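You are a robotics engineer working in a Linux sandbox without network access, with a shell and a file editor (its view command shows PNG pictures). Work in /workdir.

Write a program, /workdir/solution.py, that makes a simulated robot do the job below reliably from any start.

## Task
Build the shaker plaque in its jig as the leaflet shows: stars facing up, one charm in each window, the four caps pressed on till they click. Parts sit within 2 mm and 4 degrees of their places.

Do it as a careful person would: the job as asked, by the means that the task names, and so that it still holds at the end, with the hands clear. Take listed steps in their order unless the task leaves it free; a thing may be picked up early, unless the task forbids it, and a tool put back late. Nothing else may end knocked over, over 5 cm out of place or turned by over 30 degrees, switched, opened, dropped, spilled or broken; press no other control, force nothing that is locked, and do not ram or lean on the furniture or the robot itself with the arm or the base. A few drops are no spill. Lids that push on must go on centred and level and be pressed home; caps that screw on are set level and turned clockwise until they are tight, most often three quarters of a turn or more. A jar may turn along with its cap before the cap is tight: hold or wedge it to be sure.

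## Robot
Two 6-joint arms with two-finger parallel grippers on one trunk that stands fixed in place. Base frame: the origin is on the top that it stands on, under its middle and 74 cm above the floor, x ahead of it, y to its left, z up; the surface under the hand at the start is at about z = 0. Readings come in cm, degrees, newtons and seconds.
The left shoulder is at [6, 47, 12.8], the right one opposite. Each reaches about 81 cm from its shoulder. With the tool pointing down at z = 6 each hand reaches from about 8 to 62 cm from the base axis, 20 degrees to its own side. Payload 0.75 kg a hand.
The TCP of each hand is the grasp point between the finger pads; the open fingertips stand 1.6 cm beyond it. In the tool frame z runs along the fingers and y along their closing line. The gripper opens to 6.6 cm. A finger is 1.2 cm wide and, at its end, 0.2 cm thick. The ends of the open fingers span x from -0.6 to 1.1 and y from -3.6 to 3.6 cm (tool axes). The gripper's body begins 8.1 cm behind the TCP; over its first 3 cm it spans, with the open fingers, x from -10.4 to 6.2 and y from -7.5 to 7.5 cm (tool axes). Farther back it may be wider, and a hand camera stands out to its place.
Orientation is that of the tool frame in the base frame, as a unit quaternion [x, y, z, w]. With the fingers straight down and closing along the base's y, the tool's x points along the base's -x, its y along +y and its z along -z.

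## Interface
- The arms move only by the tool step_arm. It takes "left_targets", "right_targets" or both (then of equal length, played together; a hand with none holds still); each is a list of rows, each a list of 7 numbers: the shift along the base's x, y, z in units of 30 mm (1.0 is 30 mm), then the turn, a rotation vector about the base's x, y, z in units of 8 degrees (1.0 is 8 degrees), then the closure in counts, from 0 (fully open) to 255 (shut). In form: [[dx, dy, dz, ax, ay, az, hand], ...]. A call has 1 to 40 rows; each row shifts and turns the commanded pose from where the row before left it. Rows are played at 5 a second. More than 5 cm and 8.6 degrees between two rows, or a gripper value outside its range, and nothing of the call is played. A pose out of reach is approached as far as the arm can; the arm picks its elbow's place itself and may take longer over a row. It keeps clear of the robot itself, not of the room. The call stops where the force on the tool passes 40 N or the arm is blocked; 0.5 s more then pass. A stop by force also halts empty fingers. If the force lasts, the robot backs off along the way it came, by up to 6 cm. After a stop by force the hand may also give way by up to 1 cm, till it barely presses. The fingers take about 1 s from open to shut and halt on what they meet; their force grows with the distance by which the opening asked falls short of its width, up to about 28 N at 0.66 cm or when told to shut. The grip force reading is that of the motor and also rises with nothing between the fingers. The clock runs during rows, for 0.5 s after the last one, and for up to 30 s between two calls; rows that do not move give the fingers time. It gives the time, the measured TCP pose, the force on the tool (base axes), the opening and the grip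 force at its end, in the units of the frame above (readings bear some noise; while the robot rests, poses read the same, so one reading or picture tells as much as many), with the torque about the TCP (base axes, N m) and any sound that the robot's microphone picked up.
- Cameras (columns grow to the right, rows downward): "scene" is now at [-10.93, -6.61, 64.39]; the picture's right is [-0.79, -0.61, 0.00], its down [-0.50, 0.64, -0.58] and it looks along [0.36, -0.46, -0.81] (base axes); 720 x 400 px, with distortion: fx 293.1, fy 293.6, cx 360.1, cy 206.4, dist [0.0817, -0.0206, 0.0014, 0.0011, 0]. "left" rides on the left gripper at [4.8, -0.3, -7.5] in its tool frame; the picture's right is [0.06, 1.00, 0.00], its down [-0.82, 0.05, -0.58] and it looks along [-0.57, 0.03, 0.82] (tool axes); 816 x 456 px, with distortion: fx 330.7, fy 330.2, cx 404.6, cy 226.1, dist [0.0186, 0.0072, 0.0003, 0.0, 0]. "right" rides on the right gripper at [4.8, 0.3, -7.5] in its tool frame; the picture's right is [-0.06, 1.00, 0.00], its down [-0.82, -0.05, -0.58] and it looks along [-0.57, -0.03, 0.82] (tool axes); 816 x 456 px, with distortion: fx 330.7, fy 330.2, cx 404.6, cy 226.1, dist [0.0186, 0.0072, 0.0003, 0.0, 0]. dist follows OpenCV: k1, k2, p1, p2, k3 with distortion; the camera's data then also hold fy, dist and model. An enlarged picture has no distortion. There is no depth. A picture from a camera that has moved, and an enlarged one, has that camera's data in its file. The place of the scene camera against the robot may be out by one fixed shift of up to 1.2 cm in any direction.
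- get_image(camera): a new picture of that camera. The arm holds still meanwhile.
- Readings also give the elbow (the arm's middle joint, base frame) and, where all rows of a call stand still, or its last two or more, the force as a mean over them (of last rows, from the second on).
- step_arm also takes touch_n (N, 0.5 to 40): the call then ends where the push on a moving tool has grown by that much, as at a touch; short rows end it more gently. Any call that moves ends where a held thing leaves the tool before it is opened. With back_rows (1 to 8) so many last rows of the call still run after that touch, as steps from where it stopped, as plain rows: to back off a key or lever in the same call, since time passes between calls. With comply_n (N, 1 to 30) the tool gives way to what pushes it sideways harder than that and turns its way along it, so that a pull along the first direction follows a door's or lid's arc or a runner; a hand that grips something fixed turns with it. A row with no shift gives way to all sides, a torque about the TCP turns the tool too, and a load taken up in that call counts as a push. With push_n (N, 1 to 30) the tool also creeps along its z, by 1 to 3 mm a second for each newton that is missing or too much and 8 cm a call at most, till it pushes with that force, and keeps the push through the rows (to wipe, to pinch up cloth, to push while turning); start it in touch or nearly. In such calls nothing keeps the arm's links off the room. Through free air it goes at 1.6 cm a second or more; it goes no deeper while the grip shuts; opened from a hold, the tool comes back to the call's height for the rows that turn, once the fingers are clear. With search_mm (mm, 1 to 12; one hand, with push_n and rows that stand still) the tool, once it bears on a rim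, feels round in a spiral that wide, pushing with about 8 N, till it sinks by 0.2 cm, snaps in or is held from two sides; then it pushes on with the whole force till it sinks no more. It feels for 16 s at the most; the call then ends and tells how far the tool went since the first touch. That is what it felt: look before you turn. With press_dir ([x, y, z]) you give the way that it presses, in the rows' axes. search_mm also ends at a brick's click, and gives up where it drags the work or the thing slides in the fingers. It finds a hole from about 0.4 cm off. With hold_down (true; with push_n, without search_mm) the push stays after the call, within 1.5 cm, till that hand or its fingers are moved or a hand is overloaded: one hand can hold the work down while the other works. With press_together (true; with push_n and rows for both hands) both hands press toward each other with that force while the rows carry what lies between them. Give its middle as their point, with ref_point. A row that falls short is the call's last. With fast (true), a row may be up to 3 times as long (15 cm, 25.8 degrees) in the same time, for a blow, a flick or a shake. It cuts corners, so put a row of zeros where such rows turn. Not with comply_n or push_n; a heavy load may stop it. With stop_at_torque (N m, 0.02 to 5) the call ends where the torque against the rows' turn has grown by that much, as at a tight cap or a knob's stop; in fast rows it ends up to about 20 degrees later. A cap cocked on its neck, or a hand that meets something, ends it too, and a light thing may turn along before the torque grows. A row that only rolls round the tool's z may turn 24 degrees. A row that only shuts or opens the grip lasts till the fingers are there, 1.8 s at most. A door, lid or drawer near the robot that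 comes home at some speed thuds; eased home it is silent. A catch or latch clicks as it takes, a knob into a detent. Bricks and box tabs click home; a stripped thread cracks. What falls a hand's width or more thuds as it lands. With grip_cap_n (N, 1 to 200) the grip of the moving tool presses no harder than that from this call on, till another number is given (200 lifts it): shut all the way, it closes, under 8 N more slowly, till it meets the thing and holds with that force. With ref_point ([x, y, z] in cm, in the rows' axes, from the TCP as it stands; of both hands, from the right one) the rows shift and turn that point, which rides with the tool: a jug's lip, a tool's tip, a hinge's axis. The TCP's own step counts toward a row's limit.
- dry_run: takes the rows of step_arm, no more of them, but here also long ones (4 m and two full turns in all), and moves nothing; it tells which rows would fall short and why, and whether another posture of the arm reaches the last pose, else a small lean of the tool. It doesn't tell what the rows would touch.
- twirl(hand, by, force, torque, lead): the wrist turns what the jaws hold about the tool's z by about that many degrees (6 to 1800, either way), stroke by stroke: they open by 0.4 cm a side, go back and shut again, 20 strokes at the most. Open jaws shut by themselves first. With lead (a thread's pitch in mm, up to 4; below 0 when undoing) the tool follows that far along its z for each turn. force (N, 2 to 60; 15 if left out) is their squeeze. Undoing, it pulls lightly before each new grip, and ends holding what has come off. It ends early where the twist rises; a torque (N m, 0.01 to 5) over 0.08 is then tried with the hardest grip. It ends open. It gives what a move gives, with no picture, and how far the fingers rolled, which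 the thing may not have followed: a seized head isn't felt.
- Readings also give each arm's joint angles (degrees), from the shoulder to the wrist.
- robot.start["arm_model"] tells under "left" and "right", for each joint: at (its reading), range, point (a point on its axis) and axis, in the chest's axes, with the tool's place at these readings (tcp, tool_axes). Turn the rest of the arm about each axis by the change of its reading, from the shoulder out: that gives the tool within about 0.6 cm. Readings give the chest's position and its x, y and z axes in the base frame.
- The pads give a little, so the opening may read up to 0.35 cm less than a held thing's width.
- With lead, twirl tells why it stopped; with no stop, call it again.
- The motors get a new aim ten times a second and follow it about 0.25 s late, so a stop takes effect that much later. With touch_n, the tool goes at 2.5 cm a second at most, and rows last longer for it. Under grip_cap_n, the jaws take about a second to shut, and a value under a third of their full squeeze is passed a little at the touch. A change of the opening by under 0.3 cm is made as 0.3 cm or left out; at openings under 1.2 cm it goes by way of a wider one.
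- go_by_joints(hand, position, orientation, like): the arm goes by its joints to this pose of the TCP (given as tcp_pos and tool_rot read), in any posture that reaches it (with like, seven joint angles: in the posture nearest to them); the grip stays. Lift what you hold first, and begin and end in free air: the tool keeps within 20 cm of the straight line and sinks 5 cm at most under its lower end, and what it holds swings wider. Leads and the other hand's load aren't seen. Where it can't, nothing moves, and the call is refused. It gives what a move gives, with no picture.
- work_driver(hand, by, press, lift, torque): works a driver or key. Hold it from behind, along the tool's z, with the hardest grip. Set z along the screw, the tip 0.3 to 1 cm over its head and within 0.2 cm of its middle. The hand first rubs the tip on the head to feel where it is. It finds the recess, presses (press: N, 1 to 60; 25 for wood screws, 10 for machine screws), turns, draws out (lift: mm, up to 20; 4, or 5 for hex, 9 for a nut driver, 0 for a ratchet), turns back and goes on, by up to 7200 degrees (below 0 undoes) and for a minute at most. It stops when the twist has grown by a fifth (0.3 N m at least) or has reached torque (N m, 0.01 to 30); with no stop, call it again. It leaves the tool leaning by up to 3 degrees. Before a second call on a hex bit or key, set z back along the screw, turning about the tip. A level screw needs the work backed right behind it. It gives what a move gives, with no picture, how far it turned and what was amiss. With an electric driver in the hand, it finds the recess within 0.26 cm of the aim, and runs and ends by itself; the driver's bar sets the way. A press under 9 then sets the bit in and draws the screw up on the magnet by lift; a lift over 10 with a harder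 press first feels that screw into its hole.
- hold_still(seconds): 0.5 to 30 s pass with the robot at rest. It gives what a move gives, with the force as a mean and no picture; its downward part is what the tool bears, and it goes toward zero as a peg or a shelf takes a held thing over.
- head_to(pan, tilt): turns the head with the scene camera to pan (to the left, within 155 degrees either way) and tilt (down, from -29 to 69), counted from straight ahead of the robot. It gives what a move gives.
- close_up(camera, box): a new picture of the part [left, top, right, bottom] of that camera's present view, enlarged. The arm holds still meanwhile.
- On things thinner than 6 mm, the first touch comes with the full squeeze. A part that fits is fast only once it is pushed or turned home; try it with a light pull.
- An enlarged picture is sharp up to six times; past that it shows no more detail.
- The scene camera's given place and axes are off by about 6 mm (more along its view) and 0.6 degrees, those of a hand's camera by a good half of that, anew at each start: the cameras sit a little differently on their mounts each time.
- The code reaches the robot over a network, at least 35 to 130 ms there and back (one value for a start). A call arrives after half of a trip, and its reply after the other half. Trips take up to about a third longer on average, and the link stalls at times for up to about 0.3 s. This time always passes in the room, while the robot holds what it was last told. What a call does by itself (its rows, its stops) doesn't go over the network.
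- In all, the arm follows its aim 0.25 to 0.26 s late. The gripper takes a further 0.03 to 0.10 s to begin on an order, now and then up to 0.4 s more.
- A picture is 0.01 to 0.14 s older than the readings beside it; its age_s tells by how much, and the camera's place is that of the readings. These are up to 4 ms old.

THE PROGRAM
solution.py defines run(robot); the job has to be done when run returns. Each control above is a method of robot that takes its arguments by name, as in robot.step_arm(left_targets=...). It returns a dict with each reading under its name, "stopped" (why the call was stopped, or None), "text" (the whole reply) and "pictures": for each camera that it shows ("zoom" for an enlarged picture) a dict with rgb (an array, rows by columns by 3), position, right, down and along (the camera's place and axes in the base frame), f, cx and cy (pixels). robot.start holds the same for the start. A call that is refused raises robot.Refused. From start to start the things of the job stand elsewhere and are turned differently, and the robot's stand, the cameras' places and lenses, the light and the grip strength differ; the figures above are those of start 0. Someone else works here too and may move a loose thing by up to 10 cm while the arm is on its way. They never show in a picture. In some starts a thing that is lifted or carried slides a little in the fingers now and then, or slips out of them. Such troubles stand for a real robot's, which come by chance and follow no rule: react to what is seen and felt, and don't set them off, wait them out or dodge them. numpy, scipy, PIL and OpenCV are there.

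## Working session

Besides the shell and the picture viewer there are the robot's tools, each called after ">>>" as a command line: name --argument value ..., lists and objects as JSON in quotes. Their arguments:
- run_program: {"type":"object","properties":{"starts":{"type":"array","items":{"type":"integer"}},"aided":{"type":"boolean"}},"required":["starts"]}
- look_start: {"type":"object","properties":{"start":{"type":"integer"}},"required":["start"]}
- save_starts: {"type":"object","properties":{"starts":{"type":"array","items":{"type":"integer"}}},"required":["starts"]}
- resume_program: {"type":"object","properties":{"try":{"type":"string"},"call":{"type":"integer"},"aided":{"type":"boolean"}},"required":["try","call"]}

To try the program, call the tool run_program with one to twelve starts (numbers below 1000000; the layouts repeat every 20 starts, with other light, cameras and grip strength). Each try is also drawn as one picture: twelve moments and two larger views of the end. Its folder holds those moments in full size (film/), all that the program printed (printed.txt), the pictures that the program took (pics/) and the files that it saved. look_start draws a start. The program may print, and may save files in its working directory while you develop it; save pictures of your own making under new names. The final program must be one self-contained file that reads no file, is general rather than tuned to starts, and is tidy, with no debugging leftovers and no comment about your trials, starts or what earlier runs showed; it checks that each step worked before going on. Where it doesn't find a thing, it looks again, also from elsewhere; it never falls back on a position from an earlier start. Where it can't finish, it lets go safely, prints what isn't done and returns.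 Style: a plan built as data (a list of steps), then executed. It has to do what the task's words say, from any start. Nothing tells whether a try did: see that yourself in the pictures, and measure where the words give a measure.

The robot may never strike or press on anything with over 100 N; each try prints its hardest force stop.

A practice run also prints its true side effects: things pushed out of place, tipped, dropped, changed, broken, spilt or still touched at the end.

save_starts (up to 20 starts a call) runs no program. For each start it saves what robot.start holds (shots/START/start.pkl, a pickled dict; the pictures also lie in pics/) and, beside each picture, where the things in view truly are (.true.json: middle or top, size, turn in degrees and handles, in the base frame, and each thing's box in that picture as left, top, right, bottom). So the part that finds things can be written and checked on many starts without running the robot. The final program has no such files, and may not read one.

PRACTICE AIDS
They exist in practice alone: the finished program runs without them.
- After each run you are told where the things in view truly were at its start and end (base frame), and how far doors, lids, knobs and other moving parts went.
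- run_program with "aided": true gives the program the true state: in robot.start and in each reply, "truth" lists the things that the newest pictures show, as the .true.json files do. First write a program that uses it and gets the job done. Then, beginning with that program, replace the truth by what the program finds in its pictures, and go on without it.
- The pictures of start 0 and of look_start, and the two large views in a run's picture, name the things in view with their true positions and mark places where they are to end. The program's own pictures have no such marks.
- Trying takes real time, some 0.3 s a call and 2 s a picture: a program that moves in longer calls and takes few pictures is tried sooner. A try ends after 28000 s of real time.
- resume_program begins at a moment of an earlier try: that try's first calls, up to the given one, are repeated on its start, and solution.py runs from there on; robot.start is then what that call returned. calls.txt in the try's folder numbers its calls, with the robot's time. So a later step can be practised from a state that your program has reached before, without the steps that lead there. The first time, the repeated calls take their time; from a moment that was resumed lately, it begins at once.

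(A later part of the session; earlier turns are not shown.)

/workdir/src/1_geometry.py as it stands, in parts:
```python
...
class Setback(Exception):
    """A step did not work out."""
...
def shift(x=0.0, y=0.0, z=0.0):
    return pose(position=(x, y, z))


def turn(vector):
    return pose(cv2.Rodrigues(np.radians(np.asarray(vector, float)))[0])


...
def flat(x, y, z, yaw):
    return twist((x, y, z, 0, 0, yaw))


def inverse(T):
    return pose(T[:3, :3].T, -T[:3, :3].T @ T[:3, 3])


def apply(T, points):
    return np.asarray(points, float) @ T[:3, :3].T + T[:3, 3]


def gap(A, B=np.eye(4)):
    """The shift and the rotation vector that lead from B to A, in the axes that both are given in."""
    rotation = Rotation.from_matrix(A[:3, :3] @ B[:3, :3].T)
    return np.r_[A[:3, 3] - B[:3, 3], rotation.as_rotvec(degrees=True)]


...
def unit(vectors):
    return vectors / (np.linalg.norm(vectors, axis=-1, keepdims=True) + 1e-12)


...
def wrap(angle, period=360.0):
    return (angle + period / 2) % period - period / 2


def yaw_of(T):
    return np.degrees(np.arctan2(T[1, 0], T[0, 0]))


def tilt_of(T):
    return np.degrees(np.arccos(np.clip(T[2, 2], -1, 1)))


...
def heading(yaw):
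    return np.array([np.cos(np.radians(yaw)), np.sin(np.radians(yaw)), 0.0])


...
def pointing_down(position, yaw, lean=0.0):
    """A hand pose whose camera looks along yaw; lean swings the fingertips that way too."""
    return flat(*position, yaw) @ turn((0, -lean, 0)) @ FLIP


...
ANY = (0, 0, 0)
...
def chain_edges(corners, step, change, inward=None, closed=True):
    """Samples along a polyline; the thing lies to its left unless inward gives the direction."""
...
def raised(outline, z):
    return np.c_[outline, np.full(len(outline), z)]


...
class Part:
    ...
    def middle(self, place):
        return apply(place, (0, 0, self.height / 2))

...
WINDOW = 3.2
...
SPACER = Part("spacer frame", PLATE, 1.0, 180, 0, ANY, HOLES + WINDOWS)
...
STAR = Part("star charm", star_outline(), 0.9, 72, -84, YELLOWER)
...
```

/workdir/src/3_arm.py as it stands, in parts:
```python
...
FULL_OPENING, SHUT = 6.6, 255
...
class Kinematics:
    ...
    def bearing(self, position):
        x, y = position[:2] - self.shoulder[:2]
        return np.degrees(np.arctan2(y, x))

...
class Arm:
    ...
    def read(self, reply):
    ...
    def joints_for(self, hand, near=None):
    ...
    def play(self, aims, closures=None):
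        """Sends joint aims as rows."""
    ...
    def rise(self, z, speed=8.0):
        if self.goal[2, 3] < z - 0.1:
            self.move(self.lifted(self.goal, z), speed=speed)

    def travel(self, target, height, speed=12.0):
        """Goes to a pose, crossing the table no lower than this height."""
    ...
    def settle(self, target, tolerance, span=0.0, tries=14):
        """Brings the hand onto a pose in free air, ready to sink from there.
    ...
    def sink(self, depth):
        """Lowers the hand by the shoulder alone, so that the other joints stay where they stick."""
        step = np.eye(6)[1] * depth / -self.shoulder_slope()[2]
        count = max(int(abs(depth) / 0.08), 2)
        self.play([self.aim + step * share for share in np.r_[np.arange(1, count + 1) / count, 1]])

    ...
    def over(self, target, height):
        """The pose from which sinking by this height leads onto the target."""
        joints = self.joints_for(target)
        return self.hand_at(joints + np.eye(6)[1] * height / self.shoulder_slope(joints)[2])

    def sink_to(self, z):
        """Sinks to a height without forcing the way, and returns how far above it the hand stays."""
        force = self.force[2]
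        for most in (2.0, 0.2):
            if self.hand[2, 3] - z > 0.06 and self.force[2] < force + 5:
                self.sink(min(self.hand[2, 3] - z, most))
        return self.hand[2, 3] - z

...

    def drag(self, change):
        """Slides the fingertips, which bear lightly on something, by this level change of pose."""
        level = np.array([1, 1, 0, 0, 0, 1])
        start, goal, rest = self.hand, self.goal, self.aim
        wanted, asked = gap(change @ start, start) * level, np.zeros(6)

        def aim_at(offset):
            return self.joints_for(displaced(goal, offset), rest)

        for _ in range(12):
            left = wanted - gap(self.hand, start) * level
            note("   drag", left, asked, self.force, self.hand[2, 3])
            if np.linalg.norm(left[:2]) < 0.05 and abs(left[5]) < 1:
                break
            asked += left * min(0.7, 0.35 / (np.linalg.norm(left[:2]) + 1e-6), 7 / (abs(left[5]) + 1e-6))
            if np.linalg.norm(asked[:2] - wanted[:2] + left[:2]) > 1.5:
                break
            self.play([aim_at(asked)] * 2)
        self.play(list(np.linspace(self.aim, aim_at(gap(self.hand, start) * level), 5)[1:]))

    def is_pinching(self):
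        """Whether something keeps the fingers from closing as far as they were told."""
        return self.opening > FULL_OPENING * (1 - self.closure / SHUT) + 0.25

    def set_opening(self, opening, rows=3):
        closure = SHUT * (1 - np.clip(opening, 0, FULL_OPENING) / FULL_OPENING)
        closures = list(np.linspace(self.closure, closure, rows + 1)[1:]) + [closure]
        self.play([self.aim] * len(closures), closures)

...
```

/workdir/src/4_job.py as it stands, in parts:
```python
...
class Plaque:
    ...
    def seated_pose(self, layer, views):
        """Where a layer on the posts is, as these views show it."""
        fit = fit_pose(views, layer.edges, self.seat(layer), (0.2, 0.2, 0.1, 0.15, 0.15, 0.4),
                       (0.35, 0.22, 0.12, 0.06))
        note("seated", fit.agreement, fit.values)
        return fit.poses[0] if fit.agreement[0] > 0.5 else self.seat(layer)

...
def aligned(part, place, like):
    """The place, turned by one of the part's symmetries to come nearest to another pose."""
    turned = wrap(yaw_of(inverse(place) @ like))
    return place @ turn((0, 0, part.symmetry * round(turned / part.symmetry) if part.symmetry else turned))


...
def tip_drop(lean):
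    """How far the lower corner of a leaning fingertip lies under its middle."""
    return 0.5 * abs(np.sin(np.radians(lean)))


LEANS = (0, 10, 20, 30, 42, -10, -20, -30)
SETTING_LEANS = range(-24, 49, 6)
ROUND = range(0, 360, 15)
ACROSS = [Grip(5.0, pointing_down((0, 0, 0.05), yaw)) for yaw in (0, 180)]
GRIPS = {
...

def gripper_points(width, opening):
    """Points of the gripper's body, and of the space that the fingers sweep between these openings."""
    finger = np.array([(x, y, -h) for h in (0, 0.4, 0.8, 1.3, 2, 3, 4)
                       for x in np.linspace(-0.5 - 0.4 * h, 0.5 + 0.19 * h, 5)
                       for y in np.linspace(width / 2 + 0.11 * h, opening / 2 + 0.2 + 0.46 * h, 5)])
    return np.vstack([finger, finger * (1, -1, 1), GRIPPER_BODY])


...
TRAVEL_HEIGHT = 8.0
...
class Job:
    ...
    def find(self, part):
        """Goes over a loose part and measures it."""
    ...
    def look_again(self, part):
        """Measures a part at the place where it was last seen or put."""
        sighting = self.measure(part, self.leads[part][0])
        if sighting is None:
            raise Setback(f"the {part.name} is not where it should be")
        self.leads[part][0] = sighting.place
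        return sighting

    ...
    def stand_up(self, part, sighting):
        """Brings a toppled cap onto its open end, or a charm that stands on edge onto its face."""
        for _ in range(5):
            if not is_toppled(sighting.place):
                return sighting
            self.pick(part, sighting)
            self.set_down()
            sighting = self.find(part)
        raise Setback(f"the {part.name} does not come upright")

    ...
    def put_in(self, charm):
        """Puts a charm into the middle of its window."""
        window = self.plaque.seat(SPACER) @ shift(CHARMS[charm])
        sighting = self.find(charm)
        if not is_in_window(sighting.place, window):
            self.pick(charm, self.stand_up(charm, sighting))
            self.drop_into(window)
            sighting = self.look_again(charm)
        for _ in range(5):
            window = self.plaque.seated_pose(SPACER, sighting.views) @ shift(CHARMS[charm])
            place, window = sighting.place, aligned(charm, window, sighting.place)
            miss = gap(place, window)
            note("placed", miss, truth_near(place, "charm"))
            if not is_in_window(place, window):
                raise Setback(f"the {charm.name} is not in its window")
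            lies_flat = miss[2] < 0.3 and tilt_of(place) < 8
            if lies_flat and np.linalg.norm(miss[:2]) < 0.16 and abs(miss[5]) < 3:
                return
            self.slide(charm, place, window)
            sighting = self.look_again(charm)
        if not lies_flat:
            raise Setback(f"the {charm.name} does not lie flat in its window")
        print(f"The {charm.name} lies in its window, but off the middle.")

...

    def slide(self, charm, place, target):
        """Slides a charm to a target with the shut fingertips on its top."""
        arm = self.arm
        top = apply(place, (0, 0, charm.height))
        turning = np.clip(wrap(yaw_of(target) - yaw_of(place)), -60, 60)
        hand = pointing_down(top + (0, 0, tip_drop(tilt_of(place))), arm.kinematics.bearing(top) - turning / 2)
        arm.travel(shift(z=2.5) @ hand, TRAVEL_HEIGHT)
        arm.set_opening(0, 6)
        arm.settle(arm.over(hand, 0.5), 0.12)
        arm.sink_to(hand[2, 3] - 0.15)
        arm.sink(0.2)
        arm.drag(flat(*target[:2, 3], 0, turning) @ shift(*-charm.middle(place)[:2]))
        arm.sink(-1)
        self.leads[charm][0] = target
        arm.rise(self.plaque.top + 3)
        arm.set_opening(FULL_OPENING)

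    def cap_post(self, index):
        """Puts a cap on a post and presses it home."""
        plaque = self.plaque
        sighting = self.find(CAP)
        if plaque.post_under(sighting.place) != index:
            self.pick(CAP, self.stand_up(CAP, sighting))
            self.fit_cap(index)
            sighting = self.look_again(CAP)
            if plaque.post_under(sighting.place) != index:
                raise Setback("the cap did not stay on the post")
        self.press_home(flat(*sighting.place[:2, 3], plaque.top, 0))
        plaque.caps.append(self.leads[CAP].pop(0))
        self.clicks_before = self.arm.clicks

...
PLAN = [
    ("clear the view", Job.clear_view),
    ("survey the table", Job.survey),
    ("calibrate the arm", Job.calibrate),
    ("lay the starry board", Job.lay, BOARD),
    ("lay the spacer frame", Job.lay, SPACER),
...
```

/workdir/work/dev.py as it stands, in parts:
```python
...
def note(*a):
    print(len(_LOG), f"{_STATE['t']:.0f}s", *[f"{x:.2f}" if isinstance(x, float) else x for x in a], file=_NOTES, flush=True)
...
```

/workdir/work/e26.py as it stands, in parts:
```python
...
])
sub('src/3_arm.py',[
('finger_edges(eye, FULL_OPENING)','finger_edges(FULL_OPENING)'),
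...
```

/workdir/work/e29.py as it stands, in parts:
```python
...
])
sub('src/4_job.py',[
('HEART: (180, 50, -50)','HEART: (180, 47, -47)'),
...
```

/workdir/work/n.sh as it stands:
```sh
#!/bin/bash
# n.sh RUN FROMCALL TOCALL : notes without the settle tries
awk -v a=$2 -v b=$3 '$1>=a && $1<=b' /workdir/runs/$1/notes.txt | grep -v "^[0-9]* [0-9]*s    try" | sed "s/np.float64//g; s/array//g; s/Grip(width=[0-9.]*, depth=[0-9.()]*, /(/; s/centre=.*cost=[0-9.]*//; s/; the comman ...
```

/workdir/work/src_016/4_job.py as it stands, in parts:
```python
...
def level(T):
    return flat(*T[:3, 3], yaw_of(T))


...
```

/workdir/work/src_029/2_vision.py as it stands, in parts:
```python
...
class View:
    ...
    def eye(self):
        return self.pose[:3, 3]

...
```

```bash
cd /workdir && cp -r src work/src_033 && python - <<'E'
p='src/4_job.py'; s=open(p).read()
def sub(a,b):
    global s
    assert s.count(a)==1,(s.count(a),a); s=s.replace(a,b)
i=s.index('    def slide(self'); j=s.index('    def cap_post')
s=s[:i]+'''    def slide(self, charm, place, window):
        """Slides a charm towards the middle of its window with the shut fingertips."""
        arm = self.arm
        way = (window[:3, 3] - charm.middle(place)) * (1, 1, 0)
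        top = apply(place, (0, 0, charm.height + tip_drop(tilt_of(place))))
        hand = pointing_down(top, arm.kinematics.bearing(top))
        if tilt_of(place) < 8:
            yaw, rim = hook_place(charm, place, window)
            facing = arm.kinematics.bearing(rim) + wrap(yaw - arm.kinematics.bearing(rim), 180)
            hand = pointing_down(rim, facing, -HOOK_LEAN * np.cos(np.radians(facing - yaw)))
            hand = hand @ shift(0.2 * np.cos(np.radians(facing - yaw)))
            way = heading(yaw) * (way @ heading(yaw))
            note("hook", yaw, rim, way, apply(hand, [(0.5, 0, 0), (-0.5, 0, 0)]))
        arm.travel(shift(z=2.5) @ hand, TRAVEL_HEIGHT)
        arm.set_opening(0, 6)
        arm.settle(arm.over(hand, 0.6), 0.06)
        arm.sink_to(hand[2, 3] - 0.05)
        arm.sink(0.1)
        arm.drag(way)
        arm.sink(-1)
        self.leads[charm][0] = shift(*way) @ level(place)
        arm.rise(self.plaque.top + 3)
        arm.set_opening(FULL_OPENING)

'''+s[j:]
sub('''def gripper_points(width''','''def hook_place(charm, place, window):
    """The direction and the point of a charm's rim behind which leaning fingertips best get a hold on it."""
    top = apply(place, (0, 0, charm.height))
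    outline = apply(place, chain_edges(raised(charm.outline, charm.height), 0.05, ANY)[:, :3]) - top
    away = unit((top - window[:3, 3]) * (1, 1, 0))
    options = []
    for yaw in range(0, 360, 5):
        along, across = heading(yaw), heading(yaw + 90)
        rim = top + along * (outline @ along)[np.abs(outline @ across) < 0.22].max()
        reach = np.abs(apply(inverse(window), [rim + 0.55 * along + side * across for side in (-0.25, 0.25)])[:, :2])
        options.append((along @ away - 4 * max(reach.max() - WINDOW / 2, 0), yaw, rim))
    return max(options, key=lambda option: option[0])[1:]


def gripper_points(width''')
sub('''SETTING_LEANS = range(-24, 49, 6)
''','''SETTING_LEANS = range(-24, 49, 6)
HOOK_LEAN = 25
''')
sub('''            if lies_flat and np.linalg.norm(miss[:2]) < 0.16 and abs(miss[5]) < 3:
''','''            if lies_flat and np.linalg.norm(miss[:2]) < 0.16:
''')
open(p,'w').write(s)
p='src/3_arm.py'; s=open(p).read()
i=s.index('    def drag(self'); j=s.index('    def is_pinching')
s=s[:i]+'''    def drag(self, way):
        """Moves the fingertips, which bear lightly on something, this far on the level."""
        start, goal, rest, asked = self.hand[:3, 3], self.goal, self.aim, np.zeros(3)
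        for _ in range(14):
            left = (start + way - self.hand[:3, 3]) * (1, 1, 0)
            note("   drag", left, asked, self.force, self.hand[2, 3])
            if left @ unit(way) < 0.03 or np.linalg.norm(asked - way + left) > 1.5:
                break
            asked += unit(left) * np.clip(0.7 * np.linalg.norm(left), 0.1, 0.35)
            self.play([self.joints_for(shift(*asked) @ goal, rest)] * 2)
        self.play([self.joints_for(shift(*(self.hand[:3, 3] - start) * (1, 1, 0)) @ goal, rest)] * 2)

'''+s[j:]
open(p,'w').write(s)
E
cat > work/exp.py <<'E'

def _exp(job):
    arm, plaque = job.arm, job.plaque
    def where():
        s = job.find(STAR); w = aligned(STAR, plaque.seated_pose(SPACER, s.views) @ shift(-4), s.place)
        note("MISS", gap(s.place, w)); return s.place, w
    place, window = where()
    for off in ((0, 0), (0, 0), (-0.3, 0.0), (0, 0), (0, 0.3), (0, 0)):
        job.slide(STAR, place, shift(*off) @ window)
        place, window = where()
PLAN[:] = [("exp", _exp)]
E
./build.sh dev resume exp
```

```text
1963 lines
```

>>> resume_program --try "031_start1057" --call 619 --aided false

```text
start 1057: the program ran to its end; ended at 1354 s after 137 calls; force stops 0; side effects: none; picture: runs/034_start1057/film.png
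truly, at the start (base frame, cm): starry backing board middle [43.9, -23.2, 1.6], turned -90.0 degrees; thick spacer frame middle [25.9, -43.8, 1.9], turned -90.0 degrees; clear pane middle [34.9, -44.0, 1.6], turned -86.0 degrees; teal front frame middle [44.6, -43.4, 1.6], turned -87.0 degrees; yellow star charm middle [21.5, -25.6, 0.5], turned -143.0 degrees; red heart charm middle [19.2, -12.3, 0.5], turned -84.0 degrees; pink disc charm middle [40.3, -2.0, 0.5], turned 117.0 degrees; brass press cap middle [30.2, -7.3, 0.7], turned -172.0 degrees; brass press cap middle [54.9, 1.8, 0.7], turned -34.0 degrees; brass press cap middle [38.1, -24.0, 0.7], turned 49.0 degrees; brass press cap middle [20.7, -17.9, 0.7], turned -173.0 degrees; orange dotty washi roll middle [34.9, 44.3, 0.8], turned 127.0 degrees; keeper bar middle [43.9, 49.7, 0.5], turned -90.0 degrees; teal dotty washi roll middle [34.9, 52.2, 0.8], turned -122.0 degrees; iron stand base middle [33.9, 29.7, 5.1], turned -90.0 degrees; washi stand leaflet middle [63.3, 29.8, 13.3], turned -90.0 degrees
truly, at the end (base frame, cm): starry backing board middle [32.9, -23.3, 2.2], turned -90.0 degrees; thick spacer frame middle [33.0, -23.4, 2.8], turned -90.0 degrees; clear pane middle [34.9, -44.0, 1.6], turned -86.0 degrees; teal front frame middle [44.6, -43.4, 1.6], turned -87.0 degrees; yellow star charm middle [33.0, -19.5, 2.8], turned -147.0 degrees; red heart charm middle [23.2, -4.4, 0.7], turned -155.0 degrees; pink disc charm middle [40.8, -2.6, 0.5], turned 117.0 degrees; brass press cap middle [30.2, -7.3, 0.7], turned -172.0 degrees; brass press cap middle [54.9, 1.8, 0.7], turned -34.0 degrees; brass press cap middle [38.1, -24.0, 0.7], turned 49.0 degrees; brass press cap middle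 [20.7, -17.9, 0.7], turned -173.0 degrees; orange dotty washi roll middle [34.9, 44.3, 0.8], turned 127.0 degrees; keeper bar middle [43.9, 49.7, 0.5], turned -90.0 degrees; teal dotty washi roll middle [34.9, 52.2, 0.8], turned -122.0 degrees; green dotty washi roll middle [26.9, 44.3, 0.8], turned -159.0 degrees; iron stand base middle [33.9, 29.7, 5.1], turned -90.0 degrees
The plaque is built.
```

```bash
cd /workdir && work/n.sh 034_start1057 0 500 130 | grep -v "grip\|measure\|seated" | awk '/drag/{l=$0; n++; next} {if(l){print l, "(" n ")"; l=""; n=0}; print}'
```

```text
4 1086s MISS [ 0.22 -0.23 0.1 0.07 0.16 12.52]
4 1086s hook 270 [ 34.69 -20.6 3.28] [ 0. 0.23 -0. ] [[ 34.69 -20.88 3.15]
15 1114s drag [ 0.04 -0.03 0. ] [0.08 0.37 0. ] [-2. -1.3 0.6] 3.12 (4)
23 1127s MISS [-0.04 0.31 0.09 0.08 0.14 14.54]
23 1127s hook 115 [ 34.06 -18.32 3.3 ] [ 0.13 -0.27 -0. ] [[ 34.33 -18.9 3.59]
40 1157s drag [-0.01 0.04 0. ] [ 0.74 -1.33 0. ] [-1. 5.2 8.9] 3.32 (11)
48 1172s MISS [ 0.04 0.03 0.11 0.07 0.15 15.07]
48 1172s hook 30 [ 35.5 -19. 3.32] [-0.26 -0.15 -0. ] [[ 34.95 -19.32 3.62]
62 1205s drag [0.01 0.05 0. ] [-0.56 -0.27 0. ] [6.3 4.5 9. ] 3.29 (5)
70 1216s MISS [-0.27 -0.23 0.11 0.04 0.15 14.71]
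70 1216s hook 205 [ 33.35 -20.2 3.31] [ 0.31 0.15 -0. ] [[ 33.11 -20.32 3.19]
82 1243s drag [ 0. -0.07 0. ] [0.56 0.23 0. ] [-4.2 -3.3 5.9] 3.25 (4)
90 1254s MISS [ 0.02 0. 0.1 0.07 0.14 15.01]
90 1254s hook 300 [ 35.14 -20.65 3.28] [-0.14 0.23 -0. ] [[ 35.27 -20.88 3.16]
102 1286s drag [0.05 0.03 0. ] [-0.14 0.33 0. ] [-2.1 -1.9 0.1] 3.18 (4)
110 1300s MISS [-0.09 0.21 0.09 0.06 0.14 15.24]
110 1300s hook 115 [ 34.04 -18.51 3.27] [ 0.1 -0.21 -0. ] [[ 34.31 -19.08 3.57]
128 1336s drag [0.04 0. 0. ] [ 0.54 -1.09 0. ] [-0.4 3.7 7.2] 3.33 (10)
136 1350s MISS [-0.05 -0.02 0.09 0.07 0.14 15.2 ]
```

```bash
cd /workdir && python - <<'E'
p='src/4_job.py'; s=open(p).read()
def sub(a,b):
    global s
    assert s.count(a)==1,(s.count(a),a); s=s.replace(a,b)
i=s.index('    def slide(self'); j=s.index('    def cap_post')
s=s[:i]+'''    def slide(self, charm, place, window):
        """Moves a charm towards its place with the shut fingertips: by its top if it leans, else by its rim."""
        arm = self.arm
        if tilt_of(place) < 8:
            point, way = best_push(charm, flat(*place[:2, 3], window[2, 3], yaw_of(place)), window)
            yaw, bearing = np.degrees(np.arctan2(way[1], way[0])), arm.kinematics.bearing(point)
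            sign = 1 if abs(wrap(yaw - bearing)) < 90 else -1
            hand = pointing_down(point, bearing + wrap(yaw - bearing, 180), sign * PUSHING_LEAN) @ shift(-0.2 * sign)
            depth = 0
            note("hook", yaw, point - place[:3, 3], way, apply(hand, [(0.5, 0, 0), (-0.5, 0, 0)]).ravel())
        else:
            point = apply(place, (0, 0, charm.height + tip_drop(tilt_of(place))))
            way = (window[:3, 3] - charm.middle(place)) * (1, 1, 0)
            hand, depth = pointing_down(point, arm.kinematics.bearing(point)), 0.3
        arm.travel(shift(z=2.5) @ hand, TRAVEL_HEIGHT)
        arm.set_opening(0, 6)
        arm.settle(arm.over(hand, 0.6), 0.06)
        arm.sink_to(hand[2, 3] - depth)
        arm.drag(way)
        arm.sink(-1)
        self.leads[charm][0] = flat(*place[:2, 3] + way[:2], window[2, 3], yaw_of(place))
        arm.rise(self.plaque.top + 3)
        arm.set_opening(FULL_OPENING)

'''+s[j:]
i=s.index('def hook_place'); j=s.index('def gripper_points')
s=s[:i]+'''def best_push(charm, place, window):
    """The point of a charm's rim, and the fingertips' way from there, that bring it nearest to its place."""
    rim = chain_edges(raised(charm.outline, 0), 0.02, ANY)
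    points, inward = rim[:, :3] @ place[:3, :3].T, rim[:, 6:9] @ place[:3, :3].T
    top = apply(place, (0, 0, charm.height))
    scale = np.array([0.12, 0.12, np.radians(3) if charm.symmetry else np.inf])
    wanted = gap(window, place)[[0, 1, 5]] * (1, 1, np.pi / 180) / scale
    pushes = []
    for yaw, offset in product(range(0, 360, 6), np.arange(-0.9, 0.91, 0.1)):
        along, across = heading(yaw), heading(yaw + 90)
        depths = np.where(np.abs(points @ across - offset) < 0.22, points @ along, np.inf)
        touched = depths < depths.min() + 0.03
        if depths.min() > 0 or unit(inward[touched].mean(0)) @ along < 0.95:
            continue
        point = top + depths.min() * along + offset * across
        spin = -(points[touched] @ across).mean() / (0.6 * charm.radius) ** 2
        effect = np.r_[along[:2], spin] / scale
        travel = np.clip(wanted @ effect / (effect @ effect), 0.01, 0.5)
        heels = apply(inverse(window), [point - 0.55 * along + side * across for side in (-0.25, 0.25)])
        cost = np.linalg.norm(wanted - travel * effect) + 20 * max(np.abs(heels[:, :2]).max() - WINDOW / 2, 0)
        pushes.append((cost, point, along * travel * (1 - spin * offset)))
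    return min(pushes, key=lambda push: push[0])[1:]


'''+s[j:]
sub('HOOK_LEAN = 25','PUSHING_LEAN = 25')
sub('''            if lies_flat and np.linalg.norm(miss[:2]) < 0.16:
''','''            if lies_flat and np.linalg.norm(miss[:2]) < 0.16 and abs(miss[5]) < 3:
''')
open(p,'w').write(s)
E
cat > work/exp.py <<'E'

def _exp(job):
    arm, plaque = job.arm, job.plaque
    def where(off):
        s = job.find(STAR); w = aligned(STAR, plaque.seated_pose(SPACER, s.views) @ shift(-4) @ off, s.place)
        m = gap(s.place, w); note("MISS", m); return s.place, w, np.linalg.norm(m[:2]) < 0.16 and abs(m[5]) < 3
    for off in (np.eye(4), turn((0, 0, -25)), turn((0, 0, 10))):
        for _ in range(8):
            place, window, ok = where(off)
            if ok: break
            job.slide(STAR, place, window)
PLAN[:] = [("exp", _exp)]
E
./build.sh dev resume exp
```

```text
1974 lines
```

>>> resume_program --try "031_start1057" --call 619 --aided false

```text
start 1057: the program ran to its end; ended at 1934 s after 452 calls; force stops 0; side effects: none; picture: runs/035_start1057/film.png
truly, at the start (base frame, cm): starry backing board middle [43.9, -23.2, 1.6], turned -90.0 degrees; thick spacer frame middle [25.9, -43.8, 1.9], turned -90.0 degrees; clear pane middle [34.9, -44.0, 1.6], turned -86.0 degrees; teal front frame middle [44.6, -43.4, 1.6], turned -87.0 degrees; yellow star charm middle [21.5, -25.6, 0.5], turned -143.0 degrees; red heart charm middle [19.2, -12.3, 0.5], turned -84.0 degrees; pink disc charm middle [40.3, -2.0, 0.5], turned 117.0 degrees; brass press cap middle [30.2, -7.3, 0.7], turned -172.0 degrees; brass press cap middle [54.9, 1.8, 0.7], turned -34.0 degrees; brass press cap middle [38.1, -24.0, 0.7], turned 49.0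 degrees; brass press cap middle [20.7, -17.9, 0.7], turned -173.0 degrees; orange dotty washi roll middle [34.9, 44.3, 0.8], turned 127.0 degrees; keeper bar middle [43.9, 49.7, 0.5], turned -90.0 degrees; teal dotty washi roll middle [34.9, 52.2, 0.8], turned -122.0 degrees; iron stand base middle [33.9, 29.7, 5.1], turned -90.0 degrees; washi stand leaflet middle [63.3, 29.8, 13.3], turned -90.0 degrees
truly, at the end (base frame, cm): starry backing board middle [32.8, -23.4, 2.2], turned -90.0 degrees; thick spacer frame middle [32.8, -23.4, 2.8], turned -90.0 degrees; clear pane middle [34.9, -44.0, 1.6], turned -86.0 degrees; teal front frame middle [44.6, -43.4, 1.6], turned -87.0 degrees; yellow star charm middle [32.8, -19.6, 2.8], turned -135.0 degrees; red heart charm middle [23.2, -4.4, 0.7], turned -155.0 degrees; pink disc charm middle [40.8, -2.6, 0.5], turned 117.0 degrees; brass press cap middle [30.2, -7.3, 0.7], turned -172.0 degrees; brass press cap middle [54.9, 1.8, 0.7], turned -34.0 degrees; brass press cap middle [38.1, -24.0, 0.7], turned 49.0 degrees; brass press cap middle [20.7, -17.9, 0.7], turned -173.0 degrees; orange dotty washi roll middle [34.9, 44.3, 0.8], turned 127.0 degrees; keeper bar middle [43.9, 49.7, 0.5], turned -90.0 degrees; teal dotty washi roll middle [34.9, 52.2, 0.8], turned -122.0 degrees; green dotty washi roll middle [26.9, 44.3, 0.8], turned -159.0 degrees; iron stand base middle [33.9, 29.7, 5.1], turned -90.0 degrees
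The plaque is built.
```

```bash
cd /workdir && work/n.sh 035_start1057 0 900 140 | grep -v "grip\|measure\|seated" | awk '/drag/{l=$0; n++; next} {if(l){print l, "(" n ")"; l=""; n=0}; print}'
```

```text
4 1086s MISS [ 0.22 -0.23 0.1 0.07 0.16 12.52]
4 1086s hook 114.00 [-0.28 -0.84 0.8 ] [-0.16 0.37 0. ] [ 34.52 -20.82 3.05 34.15 -19.99 3.47]
18 1118s drag [-0.11 -0.03 0. ] [-0.58 0.69 0. ] [ 3.3 -1.8 8.2] 3.29 (7)
26 1132s MISS [ 0.21 -0.22 0.07 0.07 0.14 12.46]
26 1132s hook 114.00 [-0.28 -0.84 0.83] [-0.16 0.37 0. ] [ 34.5 -20.82 3.07 34.13 -19.99 3.49]
34 1152s drag [0.03 0.05 0. ] [-0.13 0.48 0. ] [-0.6 -0.9 -0.3] 3.24 (4)
42 1167s MISS [-0.06 0.19 0.08 0.07 0.15 14.62]
42 1167s hook -96.00 [0.95 0.46 0.82] [-0.04 -0.42 0. ] [ 35.29 -19.47 3.52 35.38 -18.57 3.09]
53 1190s drag [ 0.09 -0.02 0. ] [ 0.01 -1. 0. ] [2.9 5.9 8.7] 3.30 (6)
61 1203s MISS [-0.31 -0.25 0.09 0.07 0.15 14.64]
61 1203s hook 30.00 [-0.85 -0.03 0.81] [0.41 0.24 0. ] [ 33.09 -19.94 3.09 33.88 -19.49 3.51]
72 1228s drag [-0.03 -0.08 0. ] [0.56 0.28 0. ] [-2.5 -1.4 3.7] 3.31 (4)
80 1239s MISS [-0.29 -0.24 0.11 0.06 0.15 14.7 ]
80 1239s hook 30.00 [-0.85 -0.03 0.79] [0.41 0.24 0. ] [ 33.12 -19.94 3.05 33.91 -19.49 3.48]
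92 1266s drag [ 0.02 -0.05 -0. ] [0.81 0.17 0. ] [-2.6 -2.6 4.6] 3.32 (6)
100 1276s MISS [-0.27 -0.25 0.08 0.07 0.15 14.64]
100 1276s hook 42.00 [-0.89 0. 0.82] [0.35 0.31 0. ] [ 33.18 -19.93 3.07 33.85 -19.33 3.5 ]
109 1294s drag [-0. -0.03 0. ] [0.57 0.35 0. ] [-2.3 -0.9 1.6] 3.31 (5)
117 1305s MISS [-0.22 -0.2 0.08 0.07 0.14 14.66]
117 1305s hook 42.00 [-0.89 0. 0.82] [0.33 0.3 0. ] [ 33.23 -19.9 3.08 33.9 -19.29 3.5 ]
124 1322s drag [ 0.03 -0.02 0. ] [0.36 0.33 0. ] [-3.5 -2.5 6. ] 3.25 (3)
132 1333s MISS [ 0.16 0.15 0.08 0.06 0.14 14.62]
132 1333s hook -132.00 [1.07 0.44 0.82] [-0.23 -0.26 0. ] [ 35.37 -19.39 3.48 35.98 -18.71 3.06]
142 1357s drag [0.03 0.02 0. ] [-0.48 -0.53 0. ] [ 5. 6. 10.9] 3.34 (4)
150 1368s MISS [ 0.01 0.01 0.08 0.12 0.12 -32.53]
150 1368s hook -150.00 [0.15 1.13 0.82] [-0.71 -0.41 0. ] [ 34.12 -18.74 3.5 34.91 -18.28 3.08]
166 1404s drag [-0.07 0.09 0. ] [-1.24 -0.44 0. ] [7. 3.9 8.3] 3.35 (7)
174 1414s MISS [ -0.43 -0.45 0.07 0.12 0.09 -32.89]
174 1414s hook 54.00 [ 0.3 -0.95 0.83] [0.57 0.78 0. ] [ 34.06 -21.22 3.07 34.59 -20.48 3.49]
184 1435s drag [-0.06 -0.02 0. ] [0.6 0.84 0. ] [-1.9 -2.3 3.6] 3.30 (5)
192 1446s MISS [ -0.41 -0.48 0.1 0.13 0.11 -34.45]
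192 1446s hook 48.00 [ 0.22 -0.95 0.8 ] [0.63 0.7 0. ] [ 34.25 -20.96 3.05 34.86 -20.28 3.48]
202 1468s drag [ 0.01 -0.03 0. ] [0.79 0.7 0. ] [-3.5 -1.7 5.7] 3.31 (5)
210 1479s MISS [ -0.35 -0.43 0.11 0.15 0.11 -34.39]
210 1479s hook 48.00 [ 0.22 -0.95 0.79] [0.63 0.7 0. ] [ 34.3 -20.99 3.06 34.9 -20.32 3.48]
221 1502s drag [ 0.04 -0.01 0. ] [0.83 0.72 0. ] [-2.5 -0.6 4.4] 3.29 (5)
229 1513s MISS [ -0.32 -0.38 0.11 0.14 0.11 -34.36]
229 1513s hook 54.00 [ 0.29 -0.96 0.79] [0.57 0.79 0. ] [ 34.43 -20.96 3.06 34.96 -20.23 3.48]
241 1539s drag [-0.03 -0.05 0. ] [0.74 0.82 0. ] [-4.1 -2.9 5.2] 3.30 (6)
249 1550s MISS [ -0.28 -0.32 0.1 0.13 0.1 -34.34]
249 1550s hook 48.00 [ 0.32 -0.99 0.8 ] [0.66 0.73 0. ] [ 34.5 -20.96 3.07 35.1 -20.29 3.5 ]
260 1572s drag [-0.11 0.08 0. ] [0.7 0.99 0. ] [-1.7 -3.7 2.5] 3.09 (6)
268 1583s MISS [ 0.03 0.33 0.09 0.1 0.12 -21.28]
268 1583s hook -120.00 [0.12 1.01 0.81] [-0.25 -0.44 0. ] [ 34.45 -18.54 3.47 34.91 -17.76 3.05]
278 1604s drag [ 0.09 -0.08 0. ] [-0.29 -0.93 0. ] [4.4 6.1 9. ] 3.51 (6)
286 1615s MISS [ 0.04 0.33 0.06 0.09 0.11 -21.28]
286 1615s hook -120.00 [0.12 1.01 0.84] [-0.25 -0.44 0. ] [ 34.23 -18.82 3.5 34.68 -18.03 3.08]
296 1638s drag [ 0.1 -0. 0. ] [-0.47 -0.84 0. ] [3.8 5.6 9.4] 3.41 (4)
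304 1649s MISS [-0.18 0.06 0.06 0.03 0.11 15.91]
304 1649s hook -18.00 [-0.3 1.04 0.84] [ 0.42 -0.14 0. ] [ 33.66 -18.43 3.08 34.52 -18.71 3.5 ]
313 1672s drag [-0.03 0.04 0. ] [ 0.68 -0.17 0. ] [-2.6 -1.9 3.2] 3.31 (4)
321 1686s MISS [ 0.3 -0.18 0.06 0.05 0.15 15.55]
321 1686s hook 132.00 [-0.12 -0.92 0.84] [-0.33 0.36 0. ] [ 34.78 -20.91 3.08 34.17 -20.23 3.5 ]
336 1714s drag [ 0.13 -0.03 0. ] [-0.98 0.63 0. ] [ 3.6 -1.4 3. ] 3.19 (11)
344 1728s MISS [-0.08 0.34 0.07 0.02 0.15 16.97]
344 1728s hook -96.00 [0.57 0.64 0.83] [-0.05 -0.48 0. ] [ 34.82 -19.26 3.48 34.91 -18.36 3.06]
357 1753s drag [ 0.09 -0.03 0. ] [ 0.2 -1.17 0. ] [1. 5.9 9. ] 3.39 (8)
365 1765s MISS [-0.32 -0.18 0.08 0.02 0.13 17.61]
365 1765s hook 48.00 [-0.84 -0.19 0.82] [0.34 0.37 0. ] [ 33.06 -20.18 3.06 33.66 -19.51 3.49]
377 1796s drag [-0.03 -0.01 -0. ] [0.47 0.53 0. ] [-3.3 -2.7 6.4] 3.28 (4)
385 1807s MISS [ 0.07 0.22 0.07 0.03 0.13 17.68]
385 1807s hook -108.00 [0.84 0.65 0.83] [-0.13 -0.4 0. ] [ 35.14 -19.31 3.5 35.42 -18.44 3.07]
396 1829s drag [ 0.07 -0.05 0. ] [-0.18 -0.94 0. ] [3.6 6.2 9.2] 3.32 (6)
404 1840s MISS [-0.17 -0.17 0.08 0.01 0.15 17.93]
404 1840s hook 48.00 [-0.92 -0.12 0.82] [0.31 0.35 0. ] [ 33.14 -20.1 3.08 33.74 -19.43 3.5 ]
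413 1859s drag [ 0.02 0.02 -0. ] [0.4 0.44 0. ] [-2.3 -3.5 5.6] 3.30 (4)
421 1869s MISS [-0.16 -0.17 0.1 0.04 0.15 17.96]
421 1869s hook 54.00 [-0.95 -0.12 0.8 ] [0.29 0.4 0. ] [ 33.12 -20.12 3.04 33.65 -19.38 3.46]
429 1886s drag [-0.03 0.06 0. ] [0.28 0.55 0. ] [-1.6 -2.8 4.8] 3.24 (4)
437 1897s MISS [ 0.17 0.18 0.07 0.04 0.15 17.6 ]
437 1897s hook -120.00 [0.96 0.66 0.83] [-0.21 -0.36 0. ] [ 35.26 -19.28 3.49 35.71 -18.5 3.07]
```

```bash
cd /workdir && python - <<'E'
p='src/4_job.py'; s=open(p).read()
def sub(a,b):
    global s
    assert s.count(a)==1,(s.count(a),a); s=s.replace(a,b)
i=s.index('    def slide(self'); j=s.index('    def cap_post')
s=s[:i]+'''    def slide(self, charm, place, window):
        """Moves a charm towards the middle of its window with the shut fingertips: by its rim if it lies flat."""
        arm = self.arm
        way = (window[:3, 3] - charm.middle(place)) * (1, 1, 0)
        bearing = arm.kinematics.bearing(place[:3, 3])
        if tilt_of(place) < 8:
            yaw, point = best_push(charm, flat(*place[:2, 3], window[2, 3], yaw_of(place)), window)
            sign = 1 if abs(wrap(yaw - bearing)) < 90 else -1
            hand = pointing_down(point, bearing + wrap(yaw - bearing, 180), sign * PUSHING_LEAN) @ shift(-0.2 * sign)
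            way, depth = heading(yaw) * (way @ heading(yaw)), 0.05
            note("hook", yaw, point - place[:3, 3], way, apply(hand, [(0.5, 0, 0), (-0.5, 0, 0)]).ravel())
        else:
            hand = pointing_down(apply(place, (0, 0, charm.height + tip_drop(tilt_of(place)))), bearing)
            depth = 0.35
        arm.travel(shift(z=2.5) @ hand, TRAVEL_HEIGHT)
        arm.set_opening(0, 6)
        arm.settle(arm.over(hand, 0.6), 0.08)
        arm.sink_to(hand[2, 3] - depth)
        arm.drag(way)
        arm.sink(-1)
        self.leads[charm][0] = flat(*place[:2, 3] + way[:2], window[2, 3], yaw_of(place))
        arm.rise(self.plaque.top + 3)
        arm.set_opening(FULL_OPENING)

'''+s[j:]
i=s.index('def best_push'); j=s.index('def gripper_points')
s=s[:i]+'''def best_push(charm, place, window):
    """Which way to push a charm towards its window's middle, and where its rim has room for the fingertips."""
    top = apply(place, (0, 0, charm.height))
    rim = apply(place, chain_edges(raised(charm.outline, charm.height), 0.05, ANY)[:, :3]) - top
    wanted = unit((window[:3, 3] - top) * (1, 1, 0))
    pushes = []
    for yaw in range(0, 360, 5):
        along, across = heading(yaw), heading(yaw + 90)
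        point = top + along * (rim @ along)[np.abs(rim @ across) < 0.22].min()
        heels = apply(inverse(window), [point - 0.55 * along + side * across for side in (-0.25, 0.25)])
        pushes.append((along @ wanted - 4 * max(np.abs(heels[:, :2]).max() - WINDOW / 2, 0), yaw, point))
    return max(pushes, key=lambda push: push[0])[1:]


'''+s[j:]
sub('''            if lies_flat and np.linalg.norm(miss[:2]) < 0.16 and abs(miss[5]) < 3:
                return
            self.slide(charm, place, window)
            sighting = self.look_again(charm)
        if not lies_flat:
            raise Setback(f"the {charm.name} does not lie flat in its window")
        print(f"The {charm.name} lies in its window, but off the middle.")
''','''            if lies_flat and (np.linalg.norm(miss[:2]) < 0.16 or not pushes_left):
                break
            if not pushes_left:
                raise Setback(f"the {charm.name} does not lie flat in its window")
            self.slide(charm, place, window)
            sighting = self.look_again(charm)
        if np.linalg.norm(miss[:2]) > 0.2 or abs(miss[5]) > 4:
            print(f"The {charm.name} lies in its window, {np.linalg.norm(miss[:2]):.1f} cm off the middle"
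                  f" and turned by {abs(miss[5]):.0f} degrees.")
''')
sub('''        for _ in range(5):
            window = self.plaque.seated_pose''','''        for pushes_left in range(6, -1, -1):
            window = self.plaque.seated_pose''')
open(p,'w').write(s)
E
cat > work/inject.txt <<'E'
{"from":1000,"layer":(0,8,45),"charm":(1,32,70),"cap":(0,10,50),"seed":21}
E
grep -n "def put_in" -A28 src/4_job.py; cat >> work/stop9.py <<'E'

PLAN[:] = PLAN[:9]
E
./build.sh dev inject stop9
```

```text
708:    def put_in(self, charm):
709-        """Puts a charm into the middle of its window."""
710-        window = self.plaque.seat(SPACER) @ shift(CHARMS[charm])
711-        sighting = self.find(charm)
712-        if not is_in_window(sighting.place, window):
713-            self.pick(charm, self.stand_up(charm, sighting))
714-            self.drop_into(window)
715-            sighting = self.look_again(charm)
716-        for pushes_left in range(6, -1, -1):
717-            window = self.plaque.seated_pose(SPACER, sighting.views) @ shift(CHARMS[charm])
718-            place, window = sighting.place, aligned(charm, window, sighting.place)
719-            miss = gap(place, window)
720-            note("placed", miss, truth_near(place, "charm"))
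721-            if not is_in_window(place, window):
722-                raise Setback(f"the {charm.name} is not in its window")
723-            lies_flat = miss[2] < 0.3 and tilt_of(place) < 8
724-            if lies_flat and (np.linalg.norm(miss[:2]) < 0.16 or not pushes_left):
725-                break
726-            if not pushes_left:
727-                raise Setback(f"the {charm.name} does not lie flat in its window")
728-            self.slide(charm, place, window)
729-            sighting = self.look_again(charm)
730-        if np.linalg.norm(miss[:2]) > 0.2 or abs(miss[5]) > 4:
731-            print(f"The {charm.name} lies in its window, {np.linalg.norm(miss[:2]):.1f} cm off the middle"
732-                  f" and turned by {abs(miss[5]):.0f} degrees.")
733-
734-    def check_charms(self):
735-        """Makes sure that all charms still lie in their windows before these are covered."""
736-        for charm in CHARMS:
1999 lines
```

>>> run_program --starts '[1062,1067,1073,1078]' --aided true

```text
start 1062: the program ran to its end; ended at 326 s after 211 calls; force stops 0; side effects: none; picture: runs/036_start1062/film.png
truly, at the start (base frame, cm): starry backing board middle [38.9, -23.2, 1.6], turned -90.0 degrees; thick spacer frame middle [20.9, -43.7, 1.9], turned -90.0 degrees; clear pane middle [29.9, -43.7, 1.6], turned -90.0 degrees; teal front frame middle [38.9, -43.7, 1.6], turned -90.0 degrees; yellow star charm middle [10.7, -24.2, 0.5], turned 39.0 degrees; red heart charm middle [10.6, -7.3, 0.5], turned -79.0 degrees; pink disc charm middle [3.1, -17.3, 0.5], turned -138.0 degrees; brass press cap middle [11.8, -18.6, 0.7], turned 8.0 degrees; brass press cap middle [41.0, -0.3, 0.7], turned -76.0 degrees; brass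 press cap middle [35.1, -9.9, 0.7], turned -35.0 degrees; brass press cap middle [20.6, -22.0, 0.7], turned -6.0 degrees; keeper bar middle [38.9, 49.8, 0.5], turned -90.0 degrees; orange dotty washi roll middle [29.9, 44.3, 0.8], turned 127.0 degrees; teal dotty washi roll middle [29.9, 52.3, 0.8], turned -122.0 degrees; green dotty washi roll middle [21.9, 44.3, 0.8], turned -159.0 degrees; washi stand leaflet middle [58.3, 29.8, 13.3], turned -90.0 degrees
truly, at the end (base frame, cm): starry backing board middle [27.9, -23.2, 2.2], turned -90.0 degrees; thick spacer frame middle [28.0, -23.1, 2.8], turned -90.0 degrees; clear pane middle [29.9, -43.7, 1.6], turned -90.0 degrees; teal front frame middle [38.9, -43.7, 1.6], turned -90.0 degrees; yellow star charm middle [28.1, -19.0, 2.8], turned 54.0 degrees; red heart charm middle [28.0, -23.1, 2.8], turned -90.0 degrees; pink disc charm middle [28.1, -27.1, 2.8], turned -138.0 degrees; brass press cap middle [11.8, -18.6, 0.7], turned 8.0 degrees; brass press cap middle [41.0, -0.3, 0.7], turned -76.0 degrees; brass press cap middle [35.1, -9.9, 0.7], turned -35.0 degrees; brass press cap middle [20.6, -22.0, 0.7], turned -6.0 degrees; keeper bar middle [38.9, 49.8, 0.5], turned -90.0 degrees; orange dotty washi roll middle [29.9, 44.3, 0.8], turned 127.0 degrees; teal dotty washi roll middle [29.9, 52.3, 0.8], turned -122.0 degrees; green dotty washi roll middle [21.9, 44.3, 0.8], turned -159.0 degrees; washi stand leaflet middle [58.3, 29.8, 13.3], turned -90.0 degrees
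Setback: injected slip
Setback: injected slip
The plaque is built.

start 1067: the program ran to its end; ended at 381 s after 236 calls; force stops 0; side effects: none; picture: runs/036_start1067/film.png
truly, at the start (base frame, cm): starry backing board middle [38.9, -23.2, 1.6], turned -90.0 degrees; thick spacer frame middle [20.9, -43.7, 1.9], turned -90.0 degrees; clear pane middle [30.3, -43.5, 1.6], turned -90.0 degrees; teal front frame middle [39.7, -44.4, 1.6], turned -87.0 degrees; yellow star charm middle [12.8, -27.4, 0.5], turned -128.0 degrees; red heart charm middle [28.7, -9.0, 0.5], turned -65.0 degrees; pink disc charm middle [13.5, -32.7, 0.5], turned 116.0 degrees; brass press cap middle [38.2, -9.3, 0.7], turned -78.0 degrees; brass press cap middle [34.7, -4.7, 0.7], turned 126.0 degrees; brass press cap middle [14.7, -11.5, 0.7], turned 155.0 degrees; brass press cap middle [39.2, -1.1, 0.7], turned -166.0 degrees; keeper bar middle [38.9, 49.8, 0.5], turned -90.0 degrees; orange dotty washi roll middle [29.9, 44.3, 0.8], turned 127.0 degrees; teal dotty washi roll middle [29.9, 52.3, 0.8], turned -122.0 degrees; washi stand leaflet middle [58.3, 29.8, 13.3], turned -90.0 degrees; green dotty washi roll middle [21.9, 44.3, 0.8], turned -159.0 degrees
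truly, at the end (base frame, cm): starry backing board middle [28.0, -23.2, 2.2], turned -90.0 degrees; thick spacer frame middle [27.9, -23.2, 2.8], turned -90.0 degrees; clear pane middle [30.3, -43.5, 1.6], turned -90.0 degrees; teal front frame middle [39.7, -44.4, 1.6], turned -87.0 degrees; yellow star charm middle [28.0, -19.3, 2.8], turned -162.0 degrees; red heart charm middle [28.0, -23.2, 2.8], turned -88.0 degrees; pink disc charm middle [27.9, -27.1, 2.8], turned 117.0 degrees; brass press cap middle [38.2, -9.3, 0.7], turned -78.0 degrees; brass press cap middle [34.7, -4.7, 0.7], turned 126.0 degrees; brass press cap middle [14.7, -11.5, 0.7], turned 155.0 degrees; brass press cap middle [39.2, -1.1, 0.7], turned -166.0 degrees; keeper bar middle [38.9, 49.8, 0.5], turned -90.0 degrees; orange dotty washi roll middle [29.9, 44.3, 0.8], turned 127.0 degrees; teal dotty washi roll middle [29.9, 52.3, 0.8], turned -122.0 degrees; washi stand leaflet middle [58.3, 29.8, 13.3], turned -90.0 degrees; green dotty washi roll middle [21.9, 44.3, 0.8], turned -159.0 degrees
Setback: injected slip
Setback: injected slip
Setback: injected slip
The plaque is built.

start 1073: the program ran to its end; ended at 794 s after 447 calls; force stops 0; side effects: none; picture: runs/036_start1073/film.png
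truly, at the start (base frame, cm): starry backing board middle [38.6, -22.7, 1.6], turned -90.0 degrees; thick spacer frame middle [20.9, -43.7, 1.9], turned -90.0 degrees; clear pane middle [29.4, -44.4, 1.6], turned -87.0 degrees; teal front frame middle [38.9, -44.2, 1.6], turned -90.0 degrees; yellow star charm middle [24.3, 1.5, 0.5], turned -22.0 degrees; red heart charm middle [19.1, -3.0, 0.5], turned -106.0 degrees; pink disc charm middle [16.6, -15.8, 0.5], turned -89.0 degrees; brass press cap middle [37.1, -33.3, 0.7], turned 19.0 degrees; brass press cap middle [19.8, -25.5, 0.7], turned 140.0 degrees; brass press cap middle [18.1, 1.7, 0.7], turned 7.0 degrees; brass press cap middle [33.5, -4.4, 0.7], turned -43.0 degrees; keeper bar middle [38.9, 49.8, 0.5], turned -90.0 degrees; washi stand leaflet middle [58.3, 29.8, 13.3], turned -90.0 degrees; iron stand base middle [28.9, 29.8, 5.1], turned -90.0 degrees; shaker plaque leaflet middle [53.9, -28.2, 13.3], turned -87.0 degrees; wooden spindle middle [39.9, 20.8, 3.7], turned 90.0 degrees
truly, at the end (base frame, cm): starry backing board middle [27.9, -23.3, 2.2], turned -90.0 degrees; thick spacer frame middle [27.9, -23.3, 2.8], turned -90.0 degrees; clear pane middle [29.4, -44.4, 1.6], turned -87.0 degrees; teal front frame middle [38.9, -44.2, 1.6], turned -90.0 degrees; yellow star charm middle [28.0, -19.3, 2.8], turned -12.0 degrees; red heart charm middle [28.4, -23.5, 2.8], turned -89.0 degrees; pink disc charm middle [27.9, -27.3, 2.8], turned -91.0 degrees; brass press cap middle [37.1, -33.3, 0.7], turned 19.0 degrees; brass press cap middle [19.8, -25.5, 0.7], turned 140.0 degrees; brass press cap middle [18.1, 1.7, 0.7], turned 7.0 degrees; brass press cap middle [33.5, -4.4, 0.7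], turned -43.0 degrees; keeper bar middle [38.9, 49.8, 0.5], turned -90.0 degrees; orange dotty washi roll middle [29.9, 44.3, 0.8], turned 127.0 degrees; teal dotty washi roll middle [29.9, 52.3, 0.8], turned -122.0 degrees; washi stand leaflet middle [58.3, 29.8, 13.3], turned -90.0 degrees; green dotty washi roll middle [21.9, 44.3, 0.8], turned -159.0 degrees
Setback: injected slip
The star charm lies in its window, 0.2 cm off the middle and turned by 6 degrees.
Setback: injected slip
The heart charm lies in its window, 0.5 cm off the middle and turned by 0 degrees.
Setback: injected slip
The heart charm lies in its window, 0.5 cm off the middle and turned by 1 degrees.
The plaque is built.

start 1078: the program ran to its end; ended at 519 s after 327 calls; force stops 0; side effects: none; picture: runs/036_start1078/film.png
truly, at the start (base frame, cm): starry backing board middle [38.6, -23.4, 1.6], turned -84.0 degrees; thick spacer frame middle [20.9, -43.7, 1.9], turned -90.0 degrees; clear pane middle [30.2, -43.3, 1.6], turned -93.0 degrees; teal front frame middle [39.5, -43.8, 1.6], turned -94.0 degrees; yellow star charm middle [8.3, -18.6, 0.5], turned -58.0 degrees; red heart charm middle [25.4, -6.4, 0.5], turned -61.0 degrees; pink disc charm middle [35.4, 6.6, 0.5], turned 95.0 degrees; brass press cap middle [32.9, -9.1, 0.7], turned -105.0 degrees; brass press cap middle [11.5, -28.2, 0.7], turned 141.0 degrees; brass press cap middle [12.1, -11.9, 0.7], turned 32.0 degrees; brass press cap middle [44.4, -24.5, 0.7], turned -48.0 degrees; keeper bar middle [38.9, 49.8, 0.5], turned -90.0 degrees; orange dotty washi roll middle [29.9, 44.3, 0.8], turned 127.0 degrees; plaque back middle [27.9, -23.2, 2.8], turned -90.0 degrees; washi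 stand leaflet middle [58.3, 29.8, 13.3], turned -90.0 degrees; iron stand base middle [28.9, 29.8, 5.1], turned -90.0 degrees
truly, at the end (base frame, cm): starry backing board middle [27.9, -23.2, 2.2], turned -90.0 degrees; thick spacer frame middle [27.8, -23.2, 2.8], turned -90.0 degrees; clear pane middle [30.2, -43.3, 1.6], turned -93.0 degrees; teal front frame middle [39.5, -43.8, 1.6], turned -94.0 degrees; yellow star charm middle [27.9, -19.2, 2.8], turned -91.0 degrees; red heart charm middle [27.8, -23.3, 2.8], turned -89.0 degrees; pink disc charm middle [27.8, -27.2, 2.8], turned 97.0 degrees; brass press cap middle [32.9, -9.1, 0.7], turned -105.0 degrees; brass press cap middle [11.5, -28.2, 0.7], turned 141.0 degrees; brass press cap middle [12.1, -11.9, 0.7], turned 32.0 degrees; brass press cap middle [44.4, -24.5, 0.7], turned -48.0 degrees; keeper bar middle [38.9, 49.8, 0.5], turned -90.0 degrees; orange dotty washi roll middle [29.9, 44.3, 0.8], turned 127.0 degrees; teal dotty washi roll middle [29.9, 52.3, 0.8], turned -122.0 degrees; green dotty washi roll middle [21.9, 44.3, 0.8], turned -159.0 degrees; washi stand leaflet middle [58.3, 29.8, 13.3], turned -90.0 degrees
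Setback: the star charm is not where it should be
Setback: injected slip
Setback: injected slip
The plaque is built.
```

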